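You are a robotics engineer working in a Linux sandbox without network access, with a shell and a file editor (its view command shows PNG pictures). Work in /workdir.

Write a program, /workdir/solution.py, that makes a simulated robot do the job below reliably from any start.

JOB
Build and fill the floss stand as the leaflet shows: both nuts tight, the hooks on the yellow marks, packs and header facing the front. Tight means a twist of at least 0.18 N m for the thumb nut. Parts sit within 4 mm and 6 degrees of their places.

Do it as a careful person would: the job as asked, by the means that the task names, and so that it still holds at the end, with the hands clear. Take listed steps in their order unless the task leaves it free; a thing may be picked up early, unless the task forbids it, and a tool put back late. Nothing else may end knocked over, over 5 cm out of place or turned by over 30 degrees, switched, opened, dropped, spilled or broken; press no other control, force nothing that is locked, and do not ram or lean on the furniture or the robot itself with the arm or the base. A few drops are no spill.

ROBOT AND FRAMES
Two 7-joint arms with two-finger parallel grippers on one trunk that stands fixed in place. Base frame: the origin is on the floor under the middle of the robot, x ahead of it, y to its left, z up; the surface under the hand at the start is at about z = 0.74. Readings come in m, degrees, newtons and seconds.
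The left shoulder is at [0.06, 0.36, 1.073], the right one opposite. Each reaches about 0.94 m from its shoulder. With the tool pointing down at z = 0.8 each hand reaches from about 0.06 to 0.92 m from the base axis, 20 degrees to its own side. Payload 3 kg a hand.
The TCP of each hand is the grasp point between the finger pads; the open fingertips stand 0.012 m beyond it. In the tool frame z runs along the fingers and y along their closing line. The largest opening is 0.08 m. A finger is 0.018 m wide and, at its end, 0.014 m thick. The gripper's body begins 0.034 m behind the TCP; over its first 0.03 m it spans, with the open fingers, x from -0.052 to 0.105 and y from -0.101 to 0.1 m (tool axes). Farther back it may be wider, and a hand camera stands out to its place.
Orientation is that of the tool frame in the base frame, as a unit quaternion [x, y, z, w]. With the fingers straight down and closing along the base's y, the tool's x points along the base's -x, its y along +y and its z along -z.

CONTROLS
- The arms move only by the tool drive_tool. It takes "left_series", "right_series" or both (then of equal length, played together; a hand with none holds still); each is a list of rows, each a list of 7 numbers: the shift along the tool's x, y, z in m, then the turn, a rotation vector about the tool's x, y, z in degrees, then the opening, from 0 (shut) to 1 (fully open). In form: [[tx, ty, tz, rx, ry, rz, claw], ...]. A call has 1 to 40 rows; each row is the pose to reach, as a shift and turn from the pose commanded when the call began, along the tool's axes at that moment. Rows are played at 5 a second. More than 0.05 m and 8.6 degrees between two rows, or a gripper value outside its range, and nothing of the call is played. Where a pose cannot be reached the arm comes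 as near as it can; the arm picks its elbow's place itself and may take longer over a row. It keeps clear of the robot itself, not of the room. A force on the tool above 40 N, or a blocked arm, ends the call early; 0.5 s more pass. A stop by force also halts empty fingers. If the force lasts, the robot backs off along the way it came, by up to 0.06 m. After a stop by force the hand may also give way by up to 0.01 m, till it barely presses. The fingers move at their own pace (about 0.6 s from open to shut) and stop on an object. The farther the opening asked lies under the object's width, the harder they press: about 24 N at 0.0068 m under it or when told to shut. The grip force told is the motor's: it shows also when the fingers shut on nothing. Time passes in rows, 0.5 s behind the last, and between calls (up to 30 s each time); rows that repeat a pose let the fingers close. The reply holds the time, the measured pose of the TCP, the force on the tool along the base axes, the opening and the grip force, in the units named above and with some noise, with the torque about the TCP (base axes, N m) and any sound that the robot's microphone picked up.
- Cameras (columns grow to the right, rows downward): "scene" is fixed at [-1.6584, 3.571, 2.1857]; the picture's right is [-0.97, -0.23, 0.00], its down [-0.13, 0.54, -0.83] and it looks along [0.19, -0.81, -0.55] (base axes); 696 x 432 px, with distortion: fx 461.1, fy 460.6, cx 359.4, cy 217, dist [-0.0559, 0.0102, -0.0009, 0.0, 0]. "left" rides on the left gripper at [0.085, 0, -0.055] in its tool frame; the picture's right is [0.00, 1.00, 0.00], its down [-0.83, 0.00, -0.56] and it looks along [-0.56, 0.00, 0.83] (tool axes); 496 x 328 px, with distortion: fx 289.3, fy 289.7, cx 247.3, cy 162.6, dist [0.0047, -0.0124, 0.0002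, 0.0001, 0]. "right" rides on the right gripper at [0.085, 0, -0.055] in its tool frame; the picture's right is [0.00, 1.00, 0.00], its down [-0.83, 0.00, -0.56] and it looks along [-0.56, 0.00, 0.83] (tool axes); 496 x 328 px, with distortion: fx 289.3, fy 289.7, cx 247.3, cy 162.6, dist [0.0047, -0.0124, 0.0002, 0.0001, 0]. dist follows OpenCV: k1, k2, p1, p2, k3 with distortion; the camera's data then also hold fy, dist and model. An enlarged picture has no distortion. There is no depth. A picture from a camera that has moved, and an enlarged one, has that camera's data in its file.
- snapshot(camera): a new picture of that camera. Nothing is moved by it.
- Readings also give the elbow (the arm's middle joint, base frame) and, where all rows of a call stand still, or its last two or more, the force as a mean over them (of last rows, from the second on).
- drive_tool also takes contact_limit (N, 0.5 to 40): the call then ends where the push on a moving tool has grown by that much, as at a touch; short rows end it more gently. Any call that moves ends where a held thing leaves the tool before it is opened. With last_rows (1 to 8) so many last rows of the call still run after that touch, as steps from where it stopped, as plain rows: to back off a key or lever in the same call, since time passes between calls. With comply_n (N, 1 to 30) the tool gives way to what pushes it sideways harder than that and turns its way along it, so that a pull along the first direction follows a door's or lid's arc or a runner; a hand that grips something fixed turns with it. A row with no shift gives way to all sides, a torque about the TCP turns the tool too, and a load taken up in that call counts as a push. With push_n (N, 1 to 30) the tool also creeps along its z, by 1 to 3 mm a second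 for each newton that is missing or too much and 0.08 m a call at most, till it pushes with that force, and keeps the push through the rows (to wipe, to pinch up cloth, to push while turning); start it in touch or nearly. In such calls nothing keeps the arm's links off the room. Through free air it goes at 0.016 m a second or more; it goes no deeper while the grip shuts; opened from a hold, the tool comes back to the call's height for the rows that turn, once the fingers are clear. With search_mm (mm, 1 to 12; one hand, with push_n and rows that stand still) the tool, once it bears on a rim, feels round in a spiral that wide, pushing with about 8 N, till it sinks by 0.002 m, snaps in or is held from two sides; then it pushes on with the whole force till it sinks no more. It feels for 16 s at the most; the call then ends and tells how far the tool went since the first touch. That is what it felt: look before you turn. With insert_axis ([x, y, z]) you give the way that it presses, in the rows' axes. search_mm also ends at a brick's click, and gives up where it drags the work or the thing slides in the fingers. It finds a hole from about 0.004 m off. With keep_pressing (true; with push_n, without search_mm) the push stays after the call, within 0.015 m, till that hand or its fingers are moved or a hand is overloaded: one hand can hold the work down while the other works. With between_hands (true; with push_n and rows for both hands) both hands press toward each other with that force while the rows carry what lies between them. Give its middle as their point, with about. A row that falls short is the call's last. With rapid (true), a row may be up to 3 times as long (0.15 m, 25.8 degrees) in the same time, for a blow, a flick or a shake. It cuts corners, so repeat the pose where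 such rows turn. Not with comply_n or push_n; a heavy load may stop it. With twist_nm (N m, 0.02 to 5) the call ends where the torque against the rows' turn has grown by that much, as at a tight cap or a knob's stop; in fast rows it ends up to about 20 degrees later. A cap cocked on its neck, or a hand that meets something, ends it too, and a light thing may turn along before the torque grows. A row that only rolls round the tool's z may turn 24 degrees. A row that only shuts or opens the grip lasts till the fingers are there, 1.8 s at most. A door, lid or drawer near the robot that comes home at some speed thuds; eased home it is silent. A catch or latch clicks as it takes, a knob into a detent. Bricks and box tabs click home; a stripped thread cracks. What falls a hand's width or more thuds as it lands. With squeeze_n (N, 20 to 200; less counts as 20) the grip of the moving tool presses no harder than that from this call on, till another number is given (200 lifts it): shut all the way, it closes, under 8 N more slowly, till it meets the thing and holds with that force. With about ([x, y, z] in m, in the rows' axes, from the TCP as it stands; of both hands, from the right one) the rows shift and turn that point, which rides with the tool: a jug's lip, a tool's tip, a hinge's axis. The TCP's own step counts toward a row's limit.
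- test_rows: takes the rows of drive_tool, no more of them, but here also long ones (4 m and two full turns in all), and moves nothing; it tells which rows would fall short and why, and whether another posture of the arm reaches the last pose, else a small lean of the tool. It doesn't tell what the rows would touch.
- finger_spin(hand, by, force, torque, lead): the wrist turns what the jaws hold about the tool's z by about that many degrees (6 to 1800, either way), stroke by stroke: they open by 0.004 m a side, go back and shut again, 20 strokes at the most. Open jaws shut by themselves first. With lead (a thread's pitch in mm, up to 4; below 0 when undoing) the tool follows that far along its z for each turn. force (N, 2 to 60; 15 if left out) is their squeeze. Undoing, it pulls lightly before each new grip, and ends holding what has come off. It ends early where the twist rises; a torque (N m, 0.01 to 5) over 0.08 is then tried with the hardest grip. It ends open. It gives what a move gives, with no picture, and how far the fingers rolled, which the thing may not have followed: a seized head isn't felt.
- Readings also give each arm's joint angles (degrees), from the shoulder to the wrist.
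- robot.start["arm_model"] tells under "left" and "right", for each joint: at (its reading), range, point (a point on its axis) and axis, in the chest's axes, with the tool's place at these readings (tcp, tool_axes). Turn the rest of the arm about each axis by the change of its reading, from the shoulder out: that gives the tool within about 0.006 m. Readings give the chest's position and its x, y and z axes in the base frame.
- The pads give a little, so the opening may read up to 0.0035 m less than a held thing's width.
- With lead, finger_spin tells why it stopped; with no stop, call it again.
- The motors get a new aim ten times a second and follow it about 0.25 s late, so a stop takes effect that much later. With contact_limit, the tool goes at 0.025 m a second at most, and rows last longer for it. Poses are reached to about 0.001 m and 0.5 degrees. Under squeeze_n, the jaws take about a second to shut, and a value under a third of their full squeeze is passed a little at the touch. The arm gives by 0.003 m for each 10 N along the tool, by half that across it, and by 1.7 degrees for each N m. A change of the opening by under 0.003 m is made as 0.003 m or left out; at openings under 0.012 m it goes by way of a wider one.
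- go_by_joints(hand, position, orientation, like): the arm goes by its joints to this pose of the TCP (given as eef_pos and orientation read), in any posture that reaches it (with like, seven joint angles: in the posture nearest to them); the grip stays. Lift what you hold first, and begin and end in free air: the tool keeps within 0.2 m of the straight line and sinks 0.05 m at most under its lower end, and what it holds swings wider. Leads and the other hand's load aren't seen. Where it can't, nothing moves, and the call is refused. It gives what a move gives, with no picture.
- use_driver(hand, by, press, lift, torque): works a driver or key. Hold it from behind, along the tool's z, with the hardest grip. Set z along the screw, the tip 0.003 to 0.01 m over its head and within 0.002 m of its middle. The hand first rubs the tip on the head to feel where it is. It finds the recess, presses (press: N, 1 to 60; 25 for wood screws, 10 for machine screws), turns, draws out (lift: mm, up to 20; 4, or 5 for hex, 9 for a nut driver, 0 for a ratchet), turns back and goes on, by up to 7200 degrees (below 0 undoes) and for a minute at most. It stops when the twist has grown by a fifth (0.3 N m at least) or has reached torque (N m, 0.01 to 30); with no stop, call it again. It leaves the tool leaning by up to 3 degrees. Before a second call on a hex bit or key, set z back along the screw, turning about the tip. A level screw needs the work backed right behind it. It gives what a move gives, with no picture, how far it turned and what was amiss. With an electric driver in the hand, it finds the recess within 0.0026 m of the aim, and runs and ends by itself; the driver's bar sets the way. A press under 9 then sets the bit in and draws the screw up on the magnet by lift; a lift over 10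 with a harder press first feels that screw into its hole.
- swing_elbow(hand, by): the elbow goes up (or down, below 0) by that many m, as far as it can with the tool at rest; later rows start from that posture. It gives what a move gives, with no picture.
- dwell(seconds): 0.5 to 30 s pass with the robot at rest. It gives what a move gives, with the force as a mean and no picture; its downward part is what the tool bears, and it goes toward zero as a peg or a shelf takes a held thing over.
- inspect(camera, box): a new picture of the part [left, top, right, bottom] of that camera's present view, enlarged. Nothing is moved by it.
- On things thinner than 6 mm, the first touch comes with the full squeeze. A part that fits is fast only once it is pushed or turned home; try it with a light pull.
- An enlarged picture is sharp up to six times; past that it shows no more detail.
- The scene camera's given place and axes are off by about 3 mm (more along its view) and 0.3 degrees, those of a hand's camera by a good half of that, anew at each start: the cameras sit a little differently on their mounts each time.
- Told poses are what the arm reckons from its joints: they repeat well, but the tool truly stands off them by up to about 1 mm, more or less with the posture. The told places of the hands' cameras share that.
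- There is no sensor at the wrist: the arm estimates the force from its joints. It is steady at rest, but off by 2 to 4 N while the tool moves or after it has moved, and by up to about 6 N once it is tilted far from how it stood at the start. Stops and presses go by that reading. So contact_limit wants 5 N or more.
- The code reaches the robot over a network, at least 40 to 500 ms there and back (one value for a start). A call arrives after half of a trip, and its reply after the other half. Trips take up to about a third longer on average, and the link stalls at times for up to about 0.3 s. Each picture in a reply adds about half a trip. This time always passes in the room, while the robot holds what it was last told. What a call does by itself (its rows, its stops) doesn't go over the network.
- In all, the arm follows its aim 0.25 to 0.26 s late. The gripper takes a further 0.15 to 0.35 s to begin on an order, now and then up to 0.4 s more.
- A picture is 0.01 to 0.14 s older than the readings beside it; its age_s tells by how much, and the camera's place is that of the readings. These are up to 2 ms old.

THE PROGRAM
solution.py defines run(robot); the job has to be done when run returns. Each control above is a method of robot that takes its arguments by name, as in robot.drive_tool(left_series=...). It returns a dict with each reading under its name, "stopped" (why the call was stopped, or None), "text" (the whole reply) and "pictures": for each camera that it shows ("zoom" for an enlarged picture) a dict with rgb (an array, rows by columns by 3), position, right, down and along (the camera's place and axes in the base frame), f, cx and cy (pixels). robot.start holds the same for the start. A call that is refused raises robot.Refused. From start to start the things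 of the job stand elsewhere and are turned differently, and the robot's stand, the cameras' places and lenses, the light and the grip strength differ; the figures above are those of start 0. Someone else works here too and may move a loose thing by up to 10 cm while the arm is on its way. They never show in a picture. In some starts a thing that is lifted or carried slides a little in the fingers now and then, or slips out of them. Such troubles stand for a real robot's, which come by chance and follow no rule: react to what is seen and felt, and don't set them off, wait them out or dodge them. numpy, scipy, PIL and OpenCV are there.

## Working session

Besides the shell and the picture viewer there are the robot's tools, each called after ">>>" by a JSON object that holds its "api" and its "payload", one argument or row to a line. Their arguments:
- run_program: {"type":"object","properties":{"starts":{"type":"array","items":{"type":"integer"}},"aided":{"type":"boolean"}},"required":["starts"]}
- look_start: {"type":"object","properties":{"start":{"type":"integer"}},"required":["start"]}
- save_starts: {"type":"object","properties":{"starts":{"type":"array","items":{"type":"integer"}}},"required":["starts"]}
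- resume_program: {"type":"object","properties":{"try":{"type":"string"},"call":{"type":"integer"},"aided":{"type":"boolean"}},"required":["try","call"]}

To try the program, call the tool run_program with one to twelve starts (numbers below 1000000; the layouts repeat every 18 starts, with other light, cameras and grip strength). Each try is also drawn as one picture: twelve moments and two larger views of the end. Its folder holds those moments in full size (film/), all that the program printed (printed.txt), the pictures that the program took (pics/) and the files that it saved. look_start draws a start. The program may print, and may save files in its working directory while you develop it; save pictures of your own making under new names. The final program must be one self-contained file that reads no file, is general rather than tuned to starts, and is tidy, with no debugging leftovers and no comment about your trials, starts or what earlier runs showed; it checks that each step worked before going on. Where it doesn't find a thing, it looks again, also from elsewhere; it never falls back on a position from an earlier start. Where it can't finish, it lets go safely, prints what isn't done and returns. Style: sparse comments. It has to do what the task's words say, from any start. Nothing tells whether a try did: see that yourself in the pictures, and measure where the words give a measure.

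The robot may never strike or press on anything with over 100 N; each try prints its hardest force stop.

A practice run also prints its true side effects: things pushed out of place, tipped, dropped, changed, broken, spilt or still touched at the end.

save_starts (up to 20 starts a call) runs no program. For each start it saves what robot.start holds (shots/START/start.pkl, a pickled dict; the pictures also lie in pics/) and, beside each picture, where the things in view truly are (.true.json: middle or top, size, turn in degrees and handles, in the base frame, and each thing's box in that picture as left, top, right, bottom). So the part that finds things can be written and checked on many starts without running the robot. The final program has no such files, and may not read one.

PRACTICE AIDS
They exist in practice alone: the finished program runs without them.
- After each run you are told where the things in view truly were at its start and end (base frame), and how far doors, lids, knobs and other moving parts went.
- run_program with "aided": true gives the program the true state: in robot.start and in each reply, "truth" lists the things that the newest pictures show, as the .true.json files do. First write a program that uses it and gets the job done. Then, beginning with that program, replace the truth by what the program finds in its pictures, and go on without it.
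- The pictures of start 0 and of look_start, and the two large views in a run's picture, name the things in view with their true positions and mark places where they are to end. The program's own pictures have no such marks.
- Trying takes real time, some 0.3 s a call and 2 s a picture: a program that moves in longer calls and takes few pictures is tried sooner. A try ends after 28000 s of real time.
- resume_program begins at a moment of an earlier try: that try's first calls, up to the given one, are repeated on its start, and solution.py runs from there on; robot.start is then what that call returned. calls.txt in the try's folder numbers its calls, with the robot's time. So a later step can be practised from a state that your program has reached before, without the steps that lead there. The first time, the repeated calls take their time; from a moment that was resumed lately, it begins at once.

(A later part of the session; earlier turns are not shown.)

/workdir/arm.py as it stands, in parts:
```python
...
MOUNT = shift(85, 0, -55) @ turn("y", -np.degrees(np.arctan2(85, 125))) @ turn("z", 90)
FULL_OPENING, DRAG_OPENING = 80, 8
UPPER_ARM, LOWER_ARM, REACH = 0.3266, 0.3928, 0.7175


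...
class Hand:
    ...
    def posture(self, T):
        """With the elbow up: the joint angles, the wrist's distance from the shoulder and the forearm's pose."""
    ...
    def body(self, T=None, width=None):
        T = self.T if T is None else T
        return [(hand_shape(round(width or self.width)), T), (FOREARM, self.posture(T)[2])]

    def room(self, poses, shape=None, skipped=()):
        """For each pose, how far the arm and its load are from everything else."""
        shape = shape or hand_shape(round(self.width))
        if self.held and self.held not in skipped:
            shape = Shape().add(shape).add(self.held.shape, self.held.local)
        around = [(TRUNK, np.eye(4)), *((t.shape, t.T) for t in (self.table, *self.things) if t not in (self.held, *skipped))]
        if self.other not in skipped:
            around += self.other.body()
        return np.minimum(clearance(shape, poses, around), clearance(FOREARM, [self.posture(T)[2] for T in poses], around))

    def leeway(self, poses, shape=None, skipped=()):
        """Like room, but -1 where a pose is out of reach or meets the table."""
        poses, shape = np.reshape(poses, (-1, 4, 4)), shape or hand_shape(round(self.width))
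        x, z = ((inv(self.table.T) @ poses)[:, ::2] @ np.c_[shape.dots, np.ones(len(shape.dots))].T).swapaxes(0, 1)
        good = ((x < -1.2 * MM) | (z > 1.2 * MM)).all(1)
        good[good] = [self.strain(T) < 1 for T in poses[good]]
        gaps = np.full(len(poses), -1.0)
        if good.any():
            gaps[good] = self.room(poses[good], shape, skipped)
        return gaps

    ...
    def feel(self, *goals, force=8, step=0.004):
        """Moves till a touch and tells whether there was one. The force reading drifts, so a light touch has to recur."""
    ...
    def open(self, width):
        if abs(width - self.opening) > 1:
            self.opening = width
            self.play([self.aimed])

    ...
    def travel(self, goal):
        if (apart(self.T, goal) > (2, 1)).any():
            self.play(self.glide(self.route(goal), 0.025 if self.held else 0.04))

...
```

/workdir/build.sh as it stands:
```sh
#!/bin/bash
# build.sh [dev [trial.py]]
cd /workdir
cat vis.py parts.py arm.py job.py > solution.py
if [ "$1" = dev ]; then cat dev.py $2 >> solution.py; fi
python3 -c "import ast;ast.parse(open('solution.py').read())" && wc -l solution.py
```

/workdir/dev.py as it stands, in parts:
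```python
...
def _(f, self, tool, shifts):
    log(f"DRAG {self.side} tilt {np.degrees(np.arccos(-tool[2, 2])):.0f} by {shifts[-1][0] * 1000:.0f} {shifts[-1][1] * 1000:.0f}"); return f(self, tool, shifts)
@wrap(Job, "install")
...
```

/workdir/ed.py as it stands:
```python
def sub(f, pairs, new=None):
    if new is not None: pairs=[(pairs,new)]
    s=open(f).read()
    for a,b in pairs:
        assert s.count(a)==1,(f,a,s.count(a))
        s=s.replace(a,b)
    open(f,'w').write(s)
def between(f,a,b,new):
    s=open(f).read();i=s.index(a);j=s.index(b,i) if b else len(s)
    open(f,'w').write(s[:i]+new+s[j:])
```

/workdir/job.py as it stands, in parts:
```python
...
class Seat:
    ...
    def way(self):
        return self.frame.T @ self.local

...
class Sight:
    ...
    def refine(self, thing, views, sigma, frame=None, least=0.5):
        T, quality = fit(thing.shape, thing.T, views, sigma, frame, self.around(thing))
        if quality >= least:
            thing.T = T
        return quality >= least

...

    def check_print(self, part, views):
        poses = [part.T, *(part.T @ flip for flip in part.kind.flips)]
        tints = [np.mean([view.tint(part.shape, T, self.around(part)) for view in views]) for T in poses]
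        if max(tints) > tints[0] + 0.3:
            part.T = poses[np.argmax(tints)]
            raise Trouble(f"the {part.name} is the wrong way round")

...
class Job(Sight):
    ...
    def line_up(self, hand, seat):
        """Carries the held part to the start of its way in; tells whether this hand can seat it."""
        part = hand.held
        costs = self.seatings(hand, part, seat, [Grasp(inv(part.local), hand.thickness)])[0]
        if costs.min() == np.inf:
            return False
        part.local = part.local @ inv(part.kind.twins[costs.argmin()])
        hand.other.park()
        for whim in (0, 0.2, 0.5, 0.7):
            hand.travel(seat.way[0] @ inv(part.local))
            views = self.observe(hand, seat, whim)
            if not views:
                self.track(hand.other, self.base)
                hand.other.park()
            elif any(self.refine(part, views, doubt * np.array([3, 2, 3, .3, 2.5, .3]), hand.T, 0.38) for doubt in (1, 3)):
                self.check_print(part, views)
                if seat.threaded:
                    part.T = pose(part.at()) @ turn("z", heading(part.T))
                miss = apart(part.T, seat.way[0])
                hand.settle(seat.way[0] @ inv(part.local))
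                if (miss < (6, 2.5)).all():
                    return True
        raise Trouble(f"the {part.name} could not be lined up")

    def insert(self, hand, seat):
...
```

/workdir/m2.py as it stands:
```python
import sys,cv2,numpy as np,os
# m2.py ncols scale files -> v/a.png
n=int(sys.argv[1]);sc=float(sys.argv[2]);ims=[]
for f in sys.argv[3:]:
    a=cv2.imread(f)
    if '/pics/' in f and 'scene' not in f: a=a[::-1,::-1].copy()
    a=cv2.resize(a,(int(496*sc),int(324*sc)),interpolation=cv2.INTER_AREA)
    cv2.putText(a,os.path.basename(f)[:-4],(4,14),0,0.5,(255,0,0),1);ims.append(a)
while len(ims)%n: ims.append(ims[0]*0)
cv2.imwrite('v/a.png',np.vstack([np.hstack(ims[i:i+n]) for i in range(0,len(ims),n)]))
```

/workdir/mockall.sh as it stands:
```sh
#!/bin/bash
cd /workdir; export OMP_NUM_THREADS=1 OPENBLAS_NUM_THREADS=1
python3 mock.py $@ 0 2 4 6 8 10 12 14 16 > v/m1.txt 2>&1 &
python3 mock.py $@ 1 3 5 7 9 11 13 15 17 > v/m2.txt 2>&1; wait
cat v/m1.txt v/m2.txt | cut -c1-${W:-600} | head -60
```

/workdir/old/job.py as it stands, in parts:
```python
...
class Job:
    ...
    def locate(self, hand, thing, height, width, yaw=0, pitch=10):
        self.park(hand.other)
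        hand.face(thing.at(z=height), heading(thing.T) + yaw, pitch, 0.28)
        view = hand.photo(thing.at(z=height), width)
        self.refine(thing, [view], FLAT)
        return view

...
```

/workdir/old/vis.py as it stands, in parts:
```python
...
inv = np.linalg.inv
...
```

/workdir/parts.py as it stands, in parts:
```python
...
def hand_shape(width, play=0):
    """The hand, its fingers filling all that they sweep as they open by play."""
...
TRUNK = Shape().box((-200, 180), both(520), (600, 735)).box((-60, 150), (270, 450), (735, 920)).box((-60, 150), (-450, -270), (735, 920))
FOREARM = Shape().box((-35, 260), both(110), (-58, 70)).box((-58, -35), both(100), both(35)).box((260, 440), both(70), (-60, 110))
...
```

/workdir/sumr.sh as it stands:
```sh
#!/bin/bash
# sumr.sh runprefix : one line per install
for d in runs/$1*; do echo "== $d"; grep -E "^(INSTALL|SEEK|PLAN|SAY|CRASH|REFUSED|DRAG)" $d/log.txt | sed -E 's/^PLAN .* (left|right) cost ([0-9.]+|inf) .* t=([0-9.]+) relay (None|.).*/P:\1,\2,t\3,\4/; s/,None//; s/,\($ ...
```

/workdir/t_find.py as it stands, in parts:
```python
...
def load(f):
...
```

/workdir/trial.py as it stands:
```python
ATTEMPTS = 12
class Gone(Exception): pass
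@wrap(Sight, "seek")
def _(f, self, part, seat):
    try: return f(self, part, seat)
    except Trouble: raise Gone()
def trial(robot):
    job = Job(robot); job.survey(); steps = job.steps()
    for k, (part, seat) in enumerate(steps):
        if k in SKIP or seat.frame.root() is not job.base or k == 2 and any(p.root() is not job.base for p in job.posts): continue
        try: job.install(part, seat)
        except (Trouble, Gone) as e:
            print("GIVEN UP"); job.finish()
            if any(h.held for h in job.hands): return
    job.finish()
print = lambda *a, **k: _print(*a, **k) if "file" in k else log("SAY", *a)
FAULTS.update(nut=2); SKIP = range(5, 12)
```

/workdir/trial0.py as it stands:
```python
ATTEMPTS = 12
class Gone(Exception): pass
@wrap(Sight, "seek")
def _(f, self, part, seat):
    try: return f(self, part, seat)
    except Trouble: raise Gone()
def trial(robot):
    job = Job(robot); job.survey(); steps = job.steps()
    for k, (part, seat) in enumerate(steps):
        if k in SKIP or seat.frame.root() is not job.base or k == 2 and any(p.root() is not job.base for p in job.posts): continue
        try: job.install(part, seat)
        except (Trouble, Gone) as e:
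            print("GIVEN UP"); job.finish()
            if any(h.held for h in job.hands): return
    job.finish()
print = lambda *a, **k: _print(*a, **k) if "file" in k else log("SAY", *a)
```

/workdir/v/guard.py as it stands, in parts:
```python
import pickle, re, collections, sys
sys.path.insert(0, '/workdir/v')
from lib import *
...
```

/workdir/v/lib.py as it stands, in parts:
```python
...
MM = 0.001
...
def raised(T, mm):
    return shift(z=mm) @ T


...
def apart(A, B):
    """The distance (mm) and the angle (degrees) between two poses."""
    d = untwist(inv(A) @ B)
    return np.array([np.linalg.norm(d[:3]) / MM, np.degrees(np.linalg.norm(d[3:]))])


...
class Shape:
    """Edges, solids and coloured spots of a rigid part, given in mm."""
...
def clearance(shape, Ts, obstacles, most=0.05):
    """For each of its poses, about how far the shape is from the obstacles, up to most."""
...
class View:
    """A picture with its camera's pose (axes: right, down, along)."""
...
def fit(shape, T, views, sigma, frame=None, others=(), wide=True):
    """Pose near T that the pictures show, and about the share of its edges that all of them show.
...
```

```bash
cd /workdir && cat > v/e1.py <<'EOF'
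import sys; sys.path.insert(0,'/workdir')
from ed import *
between('arm.py', '    def room(self', '    def leeway', '''    def room(self, poses, shape=None, skipped=()):
        """For each pose, how far the arm and its load are from everything else. The load may have slid down."""
        poses, part = np.asarray(poses), self.held
        around = [(TRUNK, np.eye(4)), *((t.shape, t.T) for t in (self.table, *self.things) if t not in (part, *skipped))]
        if self.other not in skipped:
            around += self.other.body()
        gaps = [clearance(shape or hand_shape(round(self.width)), poses, around),
                clearance(FOREARM, [self.posture(T)[2] for T in poses], around)]
        if part and part not in skipped:
            gaps += [clearance(part.shape, poses @ part.local, around),
                     clearance(part.shape, raised(poses @ part.local, -SLIDE), around).clip(0) + 7 * MM]
        return np.min(gaps, axis=0)

''')
sub('arm.py', 'FULL_OPENING, DRAG_OPENING = 80, 8\n', 'FULL_OPENING, DRAG_OPENING = 80, 8\nSLIDE = 20  # how far (mm) a part may slide in the fingers and still be held\n')
sub('job.py', '''            hand.travel(seat.way[0] @ inv(part.local))
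''', '''            start = seat.way[0] @ inv(part.local)
            if (apart(hand.T, start) > (15, 10)).any():
                hand.travel(raised(start, SLIDE - 5))
            hand.feel(start, force=10)
''')
sub('job.py', '''            elif any(self.refine(part, views, doubt * np.array([3, 2, 3, .3, 2.5, .3]), hand.T, 0.38) for doubt in (1, 3)):
''', '''            elif self.locate(hand, views):
''')
sub('job.py', '''    def check_print(self''', '''    def locate(self, hand, views):
        """Measures how the held part sits in the fingers; tells whether it was seen."""
        part, sigma = hand.held, np.array([3, 2, 3, .3, 2.5, .3])
        fits = [(*fit(part.shape, raised(part.T, -slide), views, doubt * sigma, hand.T, self.around(part)), odds)
                for slide, doubt, odds in ((0, 1, 1), (0, 3, 0.9), (SLIDE / 2, 1.5, 0.9), (SLIDE, 1.5, 0.9))]
        T, quality, _ = max(fits, key=lambda item: item[1] * item[2])
        if quality > 0.38:
            part.T = T
        return quality > 0.38

    def check_print(self''')
EOF
python3 v/e1.py; cat vis.py parts.py arm.py job.py > v/lib.py; cat > v/t1.py <<'EOF'
import pickle, glob, sys, re
sys.path.insert(0,'/workdir/v')
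from lib import *
np.set_printoptions(precision=1,suppress=True)
def S(d):
    s=Shape(); s.__dict__.update(d); return s
def V(vs): return [View(p,T,[(S(d),B) for d,B in bl]) for p,T,bl in vs]
def go(f,always):
    name,sh,T,vs,sig,fr,oth,R=pickle.load(open(f,'rb'))
    if len(vs)<2 or not np.allclose(sig,[3,2,3,.3,2.5,.3]): return 0
    vs=V(vs); oth=[(S(d),B) for d,B in oth]
    r=[(*fit(S(sh),raised(T,-s),vs,k*np.array(sig),fr,oth),o) for s,k,o in ((0,1,1),(0,3,.9),(10,1.5,.9),(20,1.5,.9))]
    b=int(np.argmax([q*o for _,q,o in r]))
    if always or b: print(f[14:-4],name,b,' '.join(f'{q:.2f}{(A[:3,3]-T[:3,3])*1000}' for A,q,_ in r))
    return 1
for k in (30,35,41): go(f'/workdir/runs/034_start110/fit{k:03d}.pkl',1)
print(sum(go(f,0) for f in sorted(glob.glob('/workdir/runs/031_start10[0134]/fit*.pkl'))))
EOF
python3 v/t1.py
```

```text
034_start110/fit030 POST 1 0.57[-9.  13.4  2.7] 0.84[-10.5  15.6 -14.8] 0.53[-10.   15.8 -15. ] 0.49[-10.   16.3 -18.5]
034_start110/fit035 POST 1 0.37[-4.6 15.7 -0.7] 0.86[ -7.1  16.7 -10.3] 0.41[ -4.5  16.9 -10.9] 0.41[ -4.2  17.7 -17.2]
034_start110/fit041 POST 1 0.28[-4.2  7.9 -1.8] 0.59[11.4  7.9  2.5] 0.37[10.9  8.4 -5.2] 0.31[ 10.9   9.3 -20.5]
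031_start100/fit104 pink_pack 2 0.76[-1.2  2.   0.6] 0.75[-1.5  1.2  0.5] 0.93[-0.9  2.1 -0.6] 0.76[  0.9   1.9 -16.5]
031_start104/fit043 BAR 1 0.75[-4.4 -0.8 -1.1] 0.84[-5.4  0.1 -0.8] 0.84[-5.4  0.1 -0.8] 0.83[-5.3  0.1 -0.9]
58
```

```bash
cd /workdir; W=200 ./mockall.sh
```

```text
0 242 80 42s | po:l3 | po:l1 | ba:l2 | nu:l1 | nu:l1 lay nu:r1 | ho:r3 | ho:l3 | ho:l3 | pa:r1 | pa:r1 | pa:r1 | he:r2 OK
2 240 80 40s | po:l4 | po:l0 | ba:r1 | nu:l3 | nu:l4 lay nu:r1 | ho:l3 | ho:l2 | ho:l2 | pa:l0 | pa:r1 | pa:r1 | he:r2 OK
4 239 80 48s | po:l3 | po:l1 | ba:l1 | nu:l1 | nu:l1 lay nu:r1 | ho:l3 | ho:l2 | ho:l3 | pa:r0 | pa:r1 | pa:r0 | he:r2 OK
6 238 80 46s | po:l3 | po:l1 | ba:l1 | nu:l1 | nu:l1 lay nu:r1 | ho:l3 | ho:l3 | ho:l3 | pa:r1 | pa:r1 | pa:r1 | he:r1 OK
8 242 80 41s | po:l4 | po:l1 | ba:l1 | nu:l1 | nu:l2 lay nu:r1 | ho:r4 | ho:l3 | ho:l3 | pa:r1 | pa:r1 | pa:r1 | he:r2 OK
10 238 80 43s | po:l3 | po:l1 | ba:l1 | nu:l1 | nu:l2 lay nu:r1 | ho:l3 | ho:l3 | ho:l3 | pa:r1 | pa:r0 | pa:r0 | he:r6 OK
12 238 80 42s | po:l3 | po:l1 | ba:l1 | nu:l1 | nu:l2 lay nu:r1 | ho:l3 | ho:l3 | ho:l3 | pa:r1 | pa:r1 | pa:r1 | he:r1 OK
14 245 80 39s | po:l3 | po:l1 | ba:r1 | nu:l1 | nu:l1 lay nu:r1 | ho:r5 | ho:l3 | ho:l3 | pa:r1 | pa:r1 | pa:r1 | he:r3 OK
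16 237 80 48s | po:l3 | po:l1 | ba:l1 | nu:l0 | nu:l2 lay nu:r1 | ho:l3 | ho:l2 | ho:l2 | pa:r1 | pa:r1 | pa:r1 | he:r2 OK
1 240 80 44s | po:l3 | po:l0 | ba:l1 | nu:l1 | nu:l8 lay nu:r1 | ho:l3 | ho:l3 | ho:l3 | pa:r0 | pa:r0 | pa:r0 | he:r4 OK
3 240 80 42s | po:l3 | po:l1 | ba:r2 | nu:l3 | nu:l3 lay nu:r1 | ho:l3 | ho:l2 | ho:l3 | pa:r1 | pa:r1 | pa:r1 | he:r1 OK
5 239 80 50s | po:l3 | po:l1 | ba:r1 | nu:l1 | nu:l1 lay nu:r1 | ho:l2 | ho:l2 | ho:l2 | pa:r1 | pa:r1 | pa:r1 | he:r5 OK
7 241 80 47s | po:l4 | po:l0 | ba:l1 | nu:l1 | nu:l2 lay nu:r1 | ho:r3 | ho:l3 | ho:l3 | pa:r1 | pa:r1 | pa:r1 | he:r1 OK
9 242 80 44s | po:l3 | po:l1 | ba:l1 | nu:l1 | nu:l2 lay nu:r1 | ho:r4 | ho:l3 | ho:l3 | pa:r0 | pa:r0 | pa:r0 | he:r4 OK
11 251 82 48s | po:l3 | po:l1 | ba:r1 | nu:l2 lay nu:l1 | nu:l3 lay nu:r1 | ho:l3 | ho:l3 | ho:l3 | pa:l0 | pa:r1 | pa:r1 | he:r1 OK
13 241 80 40s | po:l3 | po:l1 | ba:l1 | nu:l1 | nu:l2 lay nu:r1 | ho:l3 | ho:l3 | ho:l3 | pa:l0 | pa:r1 | pa:r1 | he:r1 OK
15 239 80 43s | po:l3 | po:l1 | ba:l1 | nu:l1 | nu:l1 lay nu:r1 | ho:l3 | ho:l3 | ho:l3 | pa:r1 | pa:r1 | pa:r1 | he:r1 OK
17 238 80 43s | po:l4 | po:l0 | ba:l1 | nu:l1 | nu:l2 lay nu:r1 | ho:l3 | ho:l3 | ho:l3 | pa:r1 | pa:r1 | pa:r1 | he:r1 OK
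```

```bash
cd /workdir && sed -i 's/^ATTEMPTS = 12/ATTEMPTS = 16/' trial0.py && sed -i 's/np.arccos(-tool\[2, 2\])/np.arccos(min(1, -tool[2, 2]))/' dev.py && (cat trial0.py; echo "FAULTS.update(pack=3, header=1); SKIP = (3, 4)") > trial.py && ./build.sh dev trial.py
```

```text
1770 solution.py
```

>>> {"api": "run_program", "payload": {
  "starts": [114,115,116,117],
  "aided": true
}}

```text
start 114: the program ran to its end; ended at 4314 s after 1088 calls; force stops 1, the hardest at 49 N; side effects: hs mint on the floor; picture: runs/035_start114/film.png
truly, at the start (base frame, m): stand post middle [0.919, 0.235, 0.831], turned -113.0 degrees; stand post middle [0.893, 0.174, 0.831], turned -113.0 degrees; cross bar middle [0.588, -0.016, 0.759], turned -78.0 degrees; display hook middle [0.599, 0.351, 0.78], turned -75.0 degrees; display hook middle [0.615, 0.291, 0.78], turned -75.0 degrees; display hook middle [0.631, 0.231, 0.78], turned -75.0 degrees; mint floss pack middle [0.622, -0.332, 0.8], turned -110.0 degrees; waxed floss pack middle [0.594, -0.407, 0.8], turned -110.0 degrees; berry floss pack middle [0.65, -0.257, 0.8], turned -110.0 degrees; header card middle [0.797, -0.32, 0.784], turned -81.0 degrees; thumb nut middle [0.762, 0.43, 0.748], turned -114.0 degrees; thumb nut middle [0.748, 0.325, 0.748], turned -62.0 degrees; hook holder middle [0.641, 0.298, 0.76], turned -75.0 degrees; pack holder middle [0.63, -0.335, 0.75], turned -110.0 degrees; post block middle [0.906, 0.204, 0.758], turned -113.0 degrees; stand base middle [0.725, 0.0, 0.764], turned -90.0 degrees
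truly, at the end (base frame, m): stand post middle [0.764, 0.125, 0.834], turned 180.0 degrees; stand post middle [0.764, -0.125, 0.834], turned -90.0 degrees; cross bar middle [0.763, 0.0, 0.907], turned -90.0 degrees; display hook middle [0.724, 0.075, 0.908], turned -90.0 degrees; display hook middle [0.724, 0.0, 0.908], turned -90.0 degrees; display hook middle [0.724, -0.075, 0.908], turned -90.0 degrees; mint floss pack middle [0.385, -0.219, 0.007], turned -82.0 degrees; waxed floss pack middle [0.718, 0.0, 0.848], turned -90.0 degrees; berry floss pack middle [0.718, -0.075, 0.848], turned -90.0 degrees; header card middle [0.664, -0.39, 0.797], turned -94.0 degrees; thumb nut middle [0.762, 0.43, 0.748], turned -114.0 degrees; thumb nut middle [0.748, 0.325, 0.748], turned -62.0 degrees; header holder middle [0.661, -0.455, 0.75], turned -94.0 degrees; pack holder middle [0.616, -0.336, 0.75], turned -110.0 degrees; hook holder middle [0.64, 0.298, 0.76], turned -75.0 degrees

start 115: the program ran to its end; ended at 3294 s after 836 calls; force stops 0; side effects: hs waxed on the floor; picture: runs/035_start115/film.png
truly, at the start (base frame, m): stand post middle [0.812, 0.291, 0.831], turned -54.0 degrees; stand post middle [0.851, 0.237, 0.831], turned -54.0 degrees; cross bar middle [0.61, -0.05, 0.759], turned -91.0 degrees; display hook middle [0.592, 0.35, 0.78], turned -92.0 degrees; display hook middle [0.589, 0.288, 0.78], turned -92.0 degrees; display hook middle [0.587, 0.226, 0.78], turned -92.0 degrees; mint floss pack middle [0.63, -0.338, 0.8], turned -80.0 degrees; waxed floss pack middle [0.644, -0.417, 0.8], turned -80.0 degrees; berry floss pack middle [0.617, -0.259, 0.8], turned -80.0 degrees; header card middle [0.777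, -0.302, 0.784], turned -86.0 degrees; thumb nut middle [0.848, 0.422, 0.748], turned -87.0 degrees; thumb nut middle [0.731, 0.4, 0.748], turned -96.0 degrees; hook holder middle [0.616, 0.287, 0.76], turned -92.0 degrees; pack holder middle [0.638, -0.337, 0.75], turned -80.0 degrees; post block middle [0.832, 0.264, 0.758], turned -54.0 degrees; stand base middle [0.725, 0.0, 0.764], turned -90.0 degrees
truly, at the end (base frame, m): stand post middle [0.764, 0.125, 0.834], turned -90.0 degrees; stand post middle [0.764, -0.125, 0.834], turned -90.0 degrees; cross bar middle [0.763, 0.0, 0.908], turned -90.0 degrees; display hook middle [0.724, 0.075, 0.906], turned -90.0 degrees; display hook middle [0.724, 0.0, 0.906], turned -90.0 degrees; display hook middle [0.724, -0.075, 0.906], turned -90.0 degrees; mint floss pack middle [0.717, 0.075, 0.845], turned -91.0 degrees; berry floss pack middle [0.718, -0.075, 0.845], turned -90.0 degrees; header card middle [0.709, -0.24, 0.741], turned -90.0 degrees; thumb nut middle [0.848, 0.422, 0.748], turned -87.0 degrees; thumb nut middle [0.731, 0.4, 0.748], turned -96.0 degrees; pack holder middle [0.636, -0.337, 0.75], turned -79.0 degrees; hook holder middle [0.615, 0.287, 0.76], turned -92.0 degrees; header holder middle [0.78, -0.301, 0.75], turned -87.0 degrees; post block middle [0.831, 0.264, 0.758], turned -54.0 degrees

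start 116: the program ran to its end; ended at 4070 s after 1003 calls; force stops 0; side effects: none; picture: runs/035_start116/film.png
truly, at the start (base frame, m): stand post middle [0.857, 0.236, 0.831], turned -70.0 degrees; stand post middle [0.88, 0.174, 0.831], turned -70.0 degrees; cross bar middle [0.592, -0.014, 0.759], turned -93.0 degrees; display hook middle [0.64, 0.332, 0.78], turned -93.0 degrees; display hook middle [0.636, 0.27, 0.78], turned -93.0 degrees; display hook middle [0.633, 0.208, 0.78], turned -93.0 degrees; mint floss pack middle [0.632, -0.305, 0.8], turned -112.0 degrees; waxed floss pack middle [0.603, -0.379, 0.8], turned -112.0 degrees; berry floss pack middle [0.662, -0.23, 0.8], turned -112.0 degrees; header card middle [0.829, -0.274, 0.784], turned -85.0 degrees; thumb nut middle [0.775, 0.422, 0.748], turned -75.0 degrees; thumb nut middle [0.88, 0.33, 0.748], turned -114.0 degrees; hook holder middle [0.663, 0.268, 0.76], turned -93.0 degrees; pack holder middle [0.64, -0.308, 0.75], turned -112.0 degrees; stand base middle [0.725, 0.0, 0.764], turned -90.0 degrees; post block middle [0.869, 0.205, 0.758], turned -70.0 degrees
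truly, at the end (base frame, m): stand post middle [0.764, 0.125, 0.834], turned -90.0 degrees; stand post middle [0.764, -0.125, 0.834], turned -90.0 degrees; cross bar middle [0.763, -0.001, 0.908], turned -90.0 degrees; display hook middle [0.724, 0.074, 0.906], turned -90.0 degrees; display hook middle [0.724, -0.002, 0.906], turned -90.0 degrees; display hook middle [0.724, -0.076, 0.906], turned -90.0 degrees; mint floss pack middle [0.718, 0.074, 0.845], turned -90.0 degrees; waxed floss pack middle [0.72, -0.002, 0.845], turned 90.0 degrees; berry floss pack middle [0.719, -0.076, 0.845], turned -90.0 degrees; header card middle [0.757, -0.001, 0.952], turned -90.0 degrees; thumb nut middle [0.775, 0.422, 0.748], turned -75.0 degrees; thumb nut middle [0.88, 0.33, 0.748], turned -114.0 degrees; pack holder middle [0.638, -0.307, 0.75], turned -111.0 degrees; hook holder middle [0.663, 0.268, 0.76], turned -93.0 degrees; header holder middle [0.831, -0.274, 0.75], turned -85.0 degrees

start 117: the program ran to its end; ended at 1898 s after 593 calls; force stops 0; side effects: none; picture: runs/035_start117/film.png
truly, at the start (base frame, m): stand post middle [0.833, 0.264, 0.831], turned -89.0 degrees; stand post middle [0.835, 0.198, 0.831], turned -89.0 degrees; cross bar middle [0.583, -0.07, 0.759], turned -90.0 degrees; display hook middle [0.638, 0.378, 0.78], turned -104.0 degrees; display hook middle [0.622, 0.318, 0.78], turned -104.0 degrees; display hook middle [0.607, 0.258, 0.78], turned -104.0 degrees; mint floss pack middle [0.737, -0.343, 0.8], turned -87.0 degrees; waxed floss pack middle [0.74, -0.423, 0.8], turned -87.0 degrees; berry floss pack middle [0.733, -0.264, 0.8], turned -87.0 degrees; header card middle [0.869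, -0.31, 0.784], turned -88.0 degrees; thumb nut middle [0.864, 0.419, 0.748], turned -126.0 degrees; thumb nut middle [0.74, 0.421, 0.748], turned -126.0 degrees; hook holder middle [0.648, 0.311, 0.76], turned -104.0 degrees; post block middle [0.834, 0.231, 0.758], turned -89.0 degrees; stand base middle [0.725, 0.0, 0.764], turned -90.0 degrees
truly, at the end (base frame, m): stand post middle [0.764, 0.125, 0.834], turned 180.0 degrees; stand post middle [0.764, -0.125, 0.834], turned -90.0 degrees; cross bar middle [0.763, -0.001, 0.908], turned -90.0 degrees; display hook middle [0.724, 0.073, 0.906], turned -90.0 degrees; display hook middle [0.724, -0.001, 0.906], turned -90.0 degrees; display hook middle [0.724, -0.076, 0.906], turned -90.0 degrees; mint floss pack middle [0.719, 0.073, 0.845], turned -91.0 degrees; waxed floss pack middle [0.718, 0.0, 0.845], turned -96.0 degrees; berry floss pack middle [0.718, -0.076, 0.845], turned -88.0 degrees; header card middle [0.835, -0.104, 0.747], turned -51.0 degrees; thumb nut middle [0.864, 0.419, 0.748], turned -126.0 degrees; thumb nut middle [0.74, 0.421, 0.748], turned -126.0 degrees; pack holder middle [0.743, -0.343, 0.75], turned -87.0 degrees; hook holder middle [0.647, 0.311, 0.76], turned -104.0 degrees; header holder middle [0.862, -0.306, 0.75], turned -85.0 degrees; post block middle [0.834, 0.231, 0.758], turned -88.0 degrees
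```

```bash
cd /workdir; W=1500 ./sumr.sh 035 | grep -v "^post\|^bar\|^hook\|^$" | sed -E 's/ up / u/g; s/ err [-0-9 ]* tilt [0-9]*//g; s/S [0-9]+-([0-9]+) at/S\1/g; s/\(stopped in row[^)]*\)[^)]*\)[^)]*\)//g; s/-0\.0/0/g; s/0\.0/0/g' | cut -c1-1150
```

```text
== runs/035_start114
pink pack #253 P:right,1.0,t1 !slip S2 812 -333 772 u1.0 -0.1 0 P:- !cannot be reached S4 820 -315 768 u-1.0 0.2 0 P:- !cannot be reached S11 589 -228 763 u-1.0 0 -0.1 P:- DRAG right tilt 0 by -26 15 !hand's fingertips felt nothing S13 589 -228 763 u-1.0 0 -0.1 P:- DRAG right tilt 0 by -26 15 !hand's fingertips felt nothing S16 589 -228 763 u-1.0 0 -0.1 P:- DRAG right tilt 0 by -26 15 !hand's fingertips felt nothing S21 589 -228 763 u-1.0 0 -0.1 P:- DRAG right tilt 0 by -26 15 !hand's fingertips felt nothing S24 589 -228 764 u-1.0 0 -0.1 P:- DRAG right tilt 0 by -26 15 !hand's fingertips felt nothing S29 589 -228 763 u-1.0 0 -0.1 P:- DRAG right tilt 0 by -26 15 !hand's fingertips felt nothing S32 589 -228 764 u-1.0 0 -0.1 P:- DRAG right tilt 0 by -26 15 !hand's fingertips felt nothing S35 589 -228 763 u-1.0 0 -0.1 P:- DRAG right tilt 0 by -26 15 !hand's fingertips felt nothing S40 589 -229 763 u-1.0 0 -0.1 P:- DRAG right tilt 0 by -26 15 !hand's fingertips felt nothing S45 590 -229 749 u1.0 0 -0.1 P:- DRAG right tilt 0 by -26 15 S48 573 -219 748 u1.0 0 0 P:ri
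green pack #572 P:right,1.2,t1 !slip S52 809 -323 789 u-1.0 0.2 0 P:- !cannot be reached S54 819 -330 776 u-1.0 -0.1 -0.1 P:- !cannot be reached S56 819 -324 771 u-1.0 -0.2 0 P:- !cannot be reached S58 814 -316 781 u-1.0 -0.1 -0.1 P:- !cannot be reached S60 820 -304 769 u-1.0 0.2 0 P:- !cannot be reached S62 821 -317 770 u-1.0 0 0 P:- !cannot be reached S64 821 -320 771 u-1.0 0 0 P:- !cannot be reached S66 823 -329 769 u-1.0 0 0 P:- !cannot be reached S68 820 -308 770 u-1.0 0 0 P:- !cannot be reached S70 821 -322 769 u-1.0 -0.1 0 P:- !cannot be reached S72 817 -319 774 u-1.0 0.2 0 P:- !cannot be reached S74 819 -325 772 u-1.0 0.2 0 P:- !cannot be reached S80 817 -309 776 u-1.0 -0.3 0 P:- !cannot be reached S82 817 -328 779 u-1.0 -0.1 0 P:- !cannot be reached S84 818 -314 772 u-1.0 0.2 0 P:- !cannot be reached SAY GIVEN UP 
blue pack #723 P:right,1.2,t1 !slip S89 526 -237 748 u-1.0 0 0 P:right,3.1,t1,RELAY 
header #793 P:right,0.7,t2.5 !slip S99 822 -243 767 u0.9 -0.1 -0.4 P:- DRAG right tilt 20 by 83 -143 !hand was held u S111 813 -243 784 u0.9 -0.2 -0.4 P:- DRAG right tilt 0 by -260 150 !hand was held u(it fell short) S117 812 -291 781 u0.9 0.3 0.4 P:right,4.9,t2.5,RELAY !was not gripped S129 814 -246 783 u0.9 0.1 0.4 P:- DRAG right tilt 0 by -158 -273 S 130-150 NONE SAY GIVEN UP 
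== runs/035_start115
pink pack #193 P:left,1.0,t1 !slip S2 601 -87 748 u1.0 0 0 P:- DRAG left tilt 20 by -44 0 S4 558 -85 748 u1.0 0 0 P:left,4.7,t1 
green pack #268 P:right,0.8,t1 !slip S6 605 70 748 u1.0 0 0 P:- DRAG left tilt 20 by -44 0 S8 561 69 748 u1.0 0 0 P:right,4.0,t1 
blue pack #336 P:right,0.7,t1 !slip S10 798 -329 759 u1.0 -0.1 0 P:- !cannot be reached S12 800 -302 769 u-1.0 -0.1 0 P:- !cannot be reached S19 782 -283 780 u0.9 0 0.5 P:- !cannot be reached S27 787 -313 773 u1.0 0.2 0.1 P:- !cannot be reached S29 798 -307 775 u-1.0 0 -0.2 P:- !cannot be reached S31 798 -301 772 u-1.0 -0.1 0 P:- !cannot be reached S38 795 -284 760 u1.0 0 0 P:- !cannot be reached S40 800 -325 759 u-0.9 0.4 0 P:- !cannot be reached S46 790 -322 771 u1.0 0.1 0 P:- !cannot be reached S52 795 -312 764 u1.0 0 0 P:- !cannot be reached S58 794 -302 764 u1.0 0.1 0 P:- !cannot be reached S60 791 -302 757 u0.9 0.4 0 P:- !cannot be reached S62 796 -323 778 u-1.0 0.1 0 P:- !cannot be reached S64 793 -325 757 u0.9 0.4 0 P:- !cannot be reached S70 785 -279 775 u1.0 -0.1 0 P:- !cannot be reached SAY GIVEN UP 
header #613 P:right,0.7,t2.5 !slip S72 751 -257 761 u1.0 0 0 P:- DRAG right tilt 20 by -209 135 S74 703 -240 742 u1.0 0 0 P:- !cannot be reached S76 704 -241 742 u1.0 0 0 P:- !cannot be reached S78 701 -240 744 u1.0 0 0 P:- DRAG right tilt 20 by 0 105 S80 706 -240 742 u1.0 0 0 P:- DRAG right tilt 0 by 0 105 S82 705 -240 742 u1.0 0 0 P:- DRAG right tilt 20 by 0 105 S84 706 -240 742 u1.0 0 0 P:- DRAG right tilt 0 by 0 105 S86 708 -240 744 u1.0 0 0 P:- DRAG right tilt 0 by -31 116 S88 706 -239 748 u1.0 -0.1 -0.1 P:- DRAG right tilt 0 by 0 105 !hand's fingertips felt nothing S90 699 -226 754 u1.0 -0.1 0 P:- DRAG right tilt 20 by -156 112 !hand's fingertips felt nothing S92 701 -239 747 u1.0 -0.1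 0 P:- DRAG right tilt 20 by 0 135 !hand's fingertips felt nothing S94 704 -240 742 u1.0 0 0 P:- DRAG right tilt 0 by 0 -15 S96 704 -255 746 u1.0 -0.1 0 P:- DRAG right tilt 20 by 0 135 S98 704 -238 760 u0.9 0.1 0.3 P:- DRAG right tilt 0 by 19 -72 !hand's fingertips felt nothing S101 708 -239 742 u1.0 0 0 P:- DRAG right
== runs/035_start116
pink pack #200 P:right,0.9,t1 !slip S2 553 -111 748 u1.0 0 0 P:left,6.4,t1 
green pack #251 P:right,1.1,t1 !slip S4 584 -16 748 u1.0 0 0 P:- DRAG left tilt 0 by -29 0 S6 555 -14 748 u1.0 0 0 P:right,1.8,t1 
blue pack #316 P:right,1.2,t1 !slip S8 553 -308 763 u-1.0 0 -0.1 P:right,3.4,t1 !does not sit right S21 842 -260 759 u1.0 0.2 0.2 P:- !cannot be reached S38 838 -249 773 u1.0 0.1 -0.1 P:- !cannot be reached S46 838 -235 773 u1.0 0 0 P:- !cannot be reached S54 840 -248 770 u1.0 0.1 0 P:- !cannot be reached S61 846 -301 771 u1.0 0 -0.2 P:- !cannot be reached S67 844 -249 764 u1.0 0 0 P:- !cannot be reached S76 848 -264 774 u-1.0 -0.1 0 P:- !cannot be reached S82 846 -238 753 u1.0 0.2 -0.1 P:- !cannot be reached S88 840 -252 770 u1.0 0.1 0 P:- !cannot be reached S102 845 -266 772 u1.0 -0.1 0.1 P:- !cannot be reached S108 845 -241 762 u1.0 0 0 P:- !cannot be reached S114 846 -261 762 u1.0 0.1 0 P:- !cannot be reached S127 843 -277 756 u0.9 -0.3 -0.1 P:- !cannot be reached S134 845 -255 761 u1.0 0.1 0 P:- !cannot be reached SAY GIVEN UP 
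header #892 P:right,1.4,t2.5 !slip S136 799 -290 758 u0.9 0 -0.4 P:- DRAG right tilt 0 by -158 -273 S138 650 -545 741 u1.0 0 0 P:- DRAG right tilt 0 by -101 -27 S140 550 -573 742 u1.0 0 0 P:right,4.9,t2.5,RELAY !is the wrong way round P:left,0,t2.5,RELAY 
== runs/035_start117
pink pack #257 P:right,0.4,t1 !slip S2 537 -130 748 u1.0 0 0 P:right,6.9,t1 
green pack #309 P:right,0.4,t1 !slip S4 568 17 748 u1.0 0 0 P:left,4.1,t1 !did not go in P:left,0,t1 
blue pack #380 P:right,0.3,t1 !slip S6 614 -302 748 u1.0 0 0 P:- DRAG right tilt 0 by -52 0 S8 563 -302 748 u1.0 0 0 P:right,5.9,t1 
header #445 P:right,3.5,t2.5 !slip S10 809 -88 748 u1.0 0 -0.1 P:- DRAG right tilt 35 by 26 -15 S12 835 -104 747 u1.0 0 -0.1 P:- !cannot be reached S14 835 -104 747 u1.0 0 0.1 P:- !cannot be reached S16 835 -104 747 u1.0 0 -0.1 P:- !cannot be reached S18 835 -104 747 u1.0 0 0.1 P:- !cannot be reached S20 835 -104 747 u1.0 0 0.1 P:- !cannot be reached S22 835 -104 747 u1.0 0 -0.1 P:- !cannot be reached S24 835 -104 747 u1.0 0 -0.1 P:- !cannot be reached S26 835 -104 747 u1.0 0 -0.1 P:- !cannot be reached S28 835 -104 747 u1.0 0 0.1 P:- !cannot be reached S30 834 -104 747 u1.0 0 0.1 P:- !cannot be reached S32 835 -104 747 u1.0 0 0.1 P:- !cannot be reached S34 835 -104 747 u1.0 0 0.1 P:- !cannot be reached S36 835 -104 747 u1.0 0 -0.1 P:- !cannot be reached S38 834 -104 747 u1.0 0 -0.1 P:- !cannot be reached SAY GIVEN UP 
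```

```bash
cd /workdir && for f in runs/0[23]*/log.txt; do awk -v f=${f:5:13} '/^INSTALL/{p=$2" "$3} /left the tool/ && !/injected/ && /^#/{print f, p, $1, $3, $4, $5, $6, $7, $(NF-8), $(NF-7)}' $f; done | cut -c1-100; ls -d runs/02[2-8]* runs/03[145]* | wc -l;  grep -h "rank\(2\|4\|11\|45\|52\|54\) " runs/035_start114/log.txt | cut -c1-130; grep -h "rank\(8\|21\) " runs/035_start116/log.txt | cut -c1-170; python3 m2.py 3 0.7 runs/035_start114/rank02_0.jpg runs/035_start114/rank11_0.jpg runs/035_start114/rank11_1.jpg runs/035_start114/rank52_0.jpg runs/035_start116/rank08_0.jpg runs/035_start117/rank14_0.jpg
```

```text
020_start4/lo  #206 l22 699.0 297.3 834.5 F=1 tool; the
020_start5/lo  #128 l24 596.3 329.8 822.1 F=-0 tool; the
022_start10/l bar from #79 l12 692.9 19.8 930.6 F=1 tool; the
022_start2/lo hook from #265 l19 708.1 93.5 1020.7 F=0 tool; the
022_start2/lo hook from #282 l7 cont=30 691.5 119.3 812.7 tool; the
022_start2/lo hook from #301 l7 cont=30 690.0 121.7 820.9 tool; the
023_start2/lo  #6 l2 cont=30 694.6 119.0 807.8 tool; the
026_start48/l header from #345 r6 cont=30 785.3 -286.2 849.1 tool; the
027_start56/l nut from #211 l6 cont=30 763.1 392.3 789.4 tool; the
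027_start58/l nut from #328 l14 672.8 363.8 945.6 F=0 tool; the
027_start58/l hook from #534 r7 cont=30 636.2 95.7 785.2 tool; the
028_start74/l hook from #168 l8 cont=30 715.0 360.5 829.2 tool; the
028_start77/l hook from #152 l16 738.3 8.1 958.3 F=1 tool; the
034_start113/ nut from #201 l24 621.5 192.0 832.7 F=0 tool; the
33
   rank2 pink pack 2s [0.46 at 812 -333 772 up 1.0 -0.1 -0.0] [0.46 at 812 -330 772 up 1.0 -0.1 -0.0] [0.44 at 812 -330 772 up 1.0
   rank4 pink pack 1s [0.52 at 820 -315 768 up -1.0 0.2 0.0] [0.32 at 822 -342 773 up -0.9 -0.5 -0.1] [0.00 at 820 -299 753 up -0.
   rank11 pink pack 2s [0.55 at 589 -228 763 up -1.0 -0.0 -0.1] [0.55 at 590 -229 749 up 1.0 0.0 -0.1] [0.55 at 590 -229 749 up 1.
   rank45 pink pack 2s [0.53 at 590 -229 750 up 1.0 -0.0 -0.1] [0.53 at 590 -229 750 up 1.0 -0.0 -0.1] [0.52 at 589 -228 764 up -1
   rank52 green pack 2s [0.60 at 809 -323 789 up -1.0 0.2 -0.0] [0.58 at 806 -316 793 up -1.0 0.2 0.2] [0.57 at 805 -308 792 up -1
   rank54 green pack 1s [0.56 at 819 -330 776 up -1.0 -0.1 -0.1] [0.55 at 814 -286 771 up -1.0 0.1 -0.2] [0.54 at 819 -345 776 up 
   rank8 blue pack 2s [0.57 at 553 -308 763 up -1.0 0.0 -0.1] [0.57 at 553 -308 763 up -1.0 0.0 -0.1] [0.57 at 553 -308 763 up -1.0 0.0 -0.1]
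   rank21 blue pack 2s [0.55 at 842 -260 762 up 1.0 0.2 0.2] [0.46 at 846 -265 778 up -1.0 0.1 -0.1] [0.46 at 848 -264 774 up -1.0 -0.1 -0.1]
```

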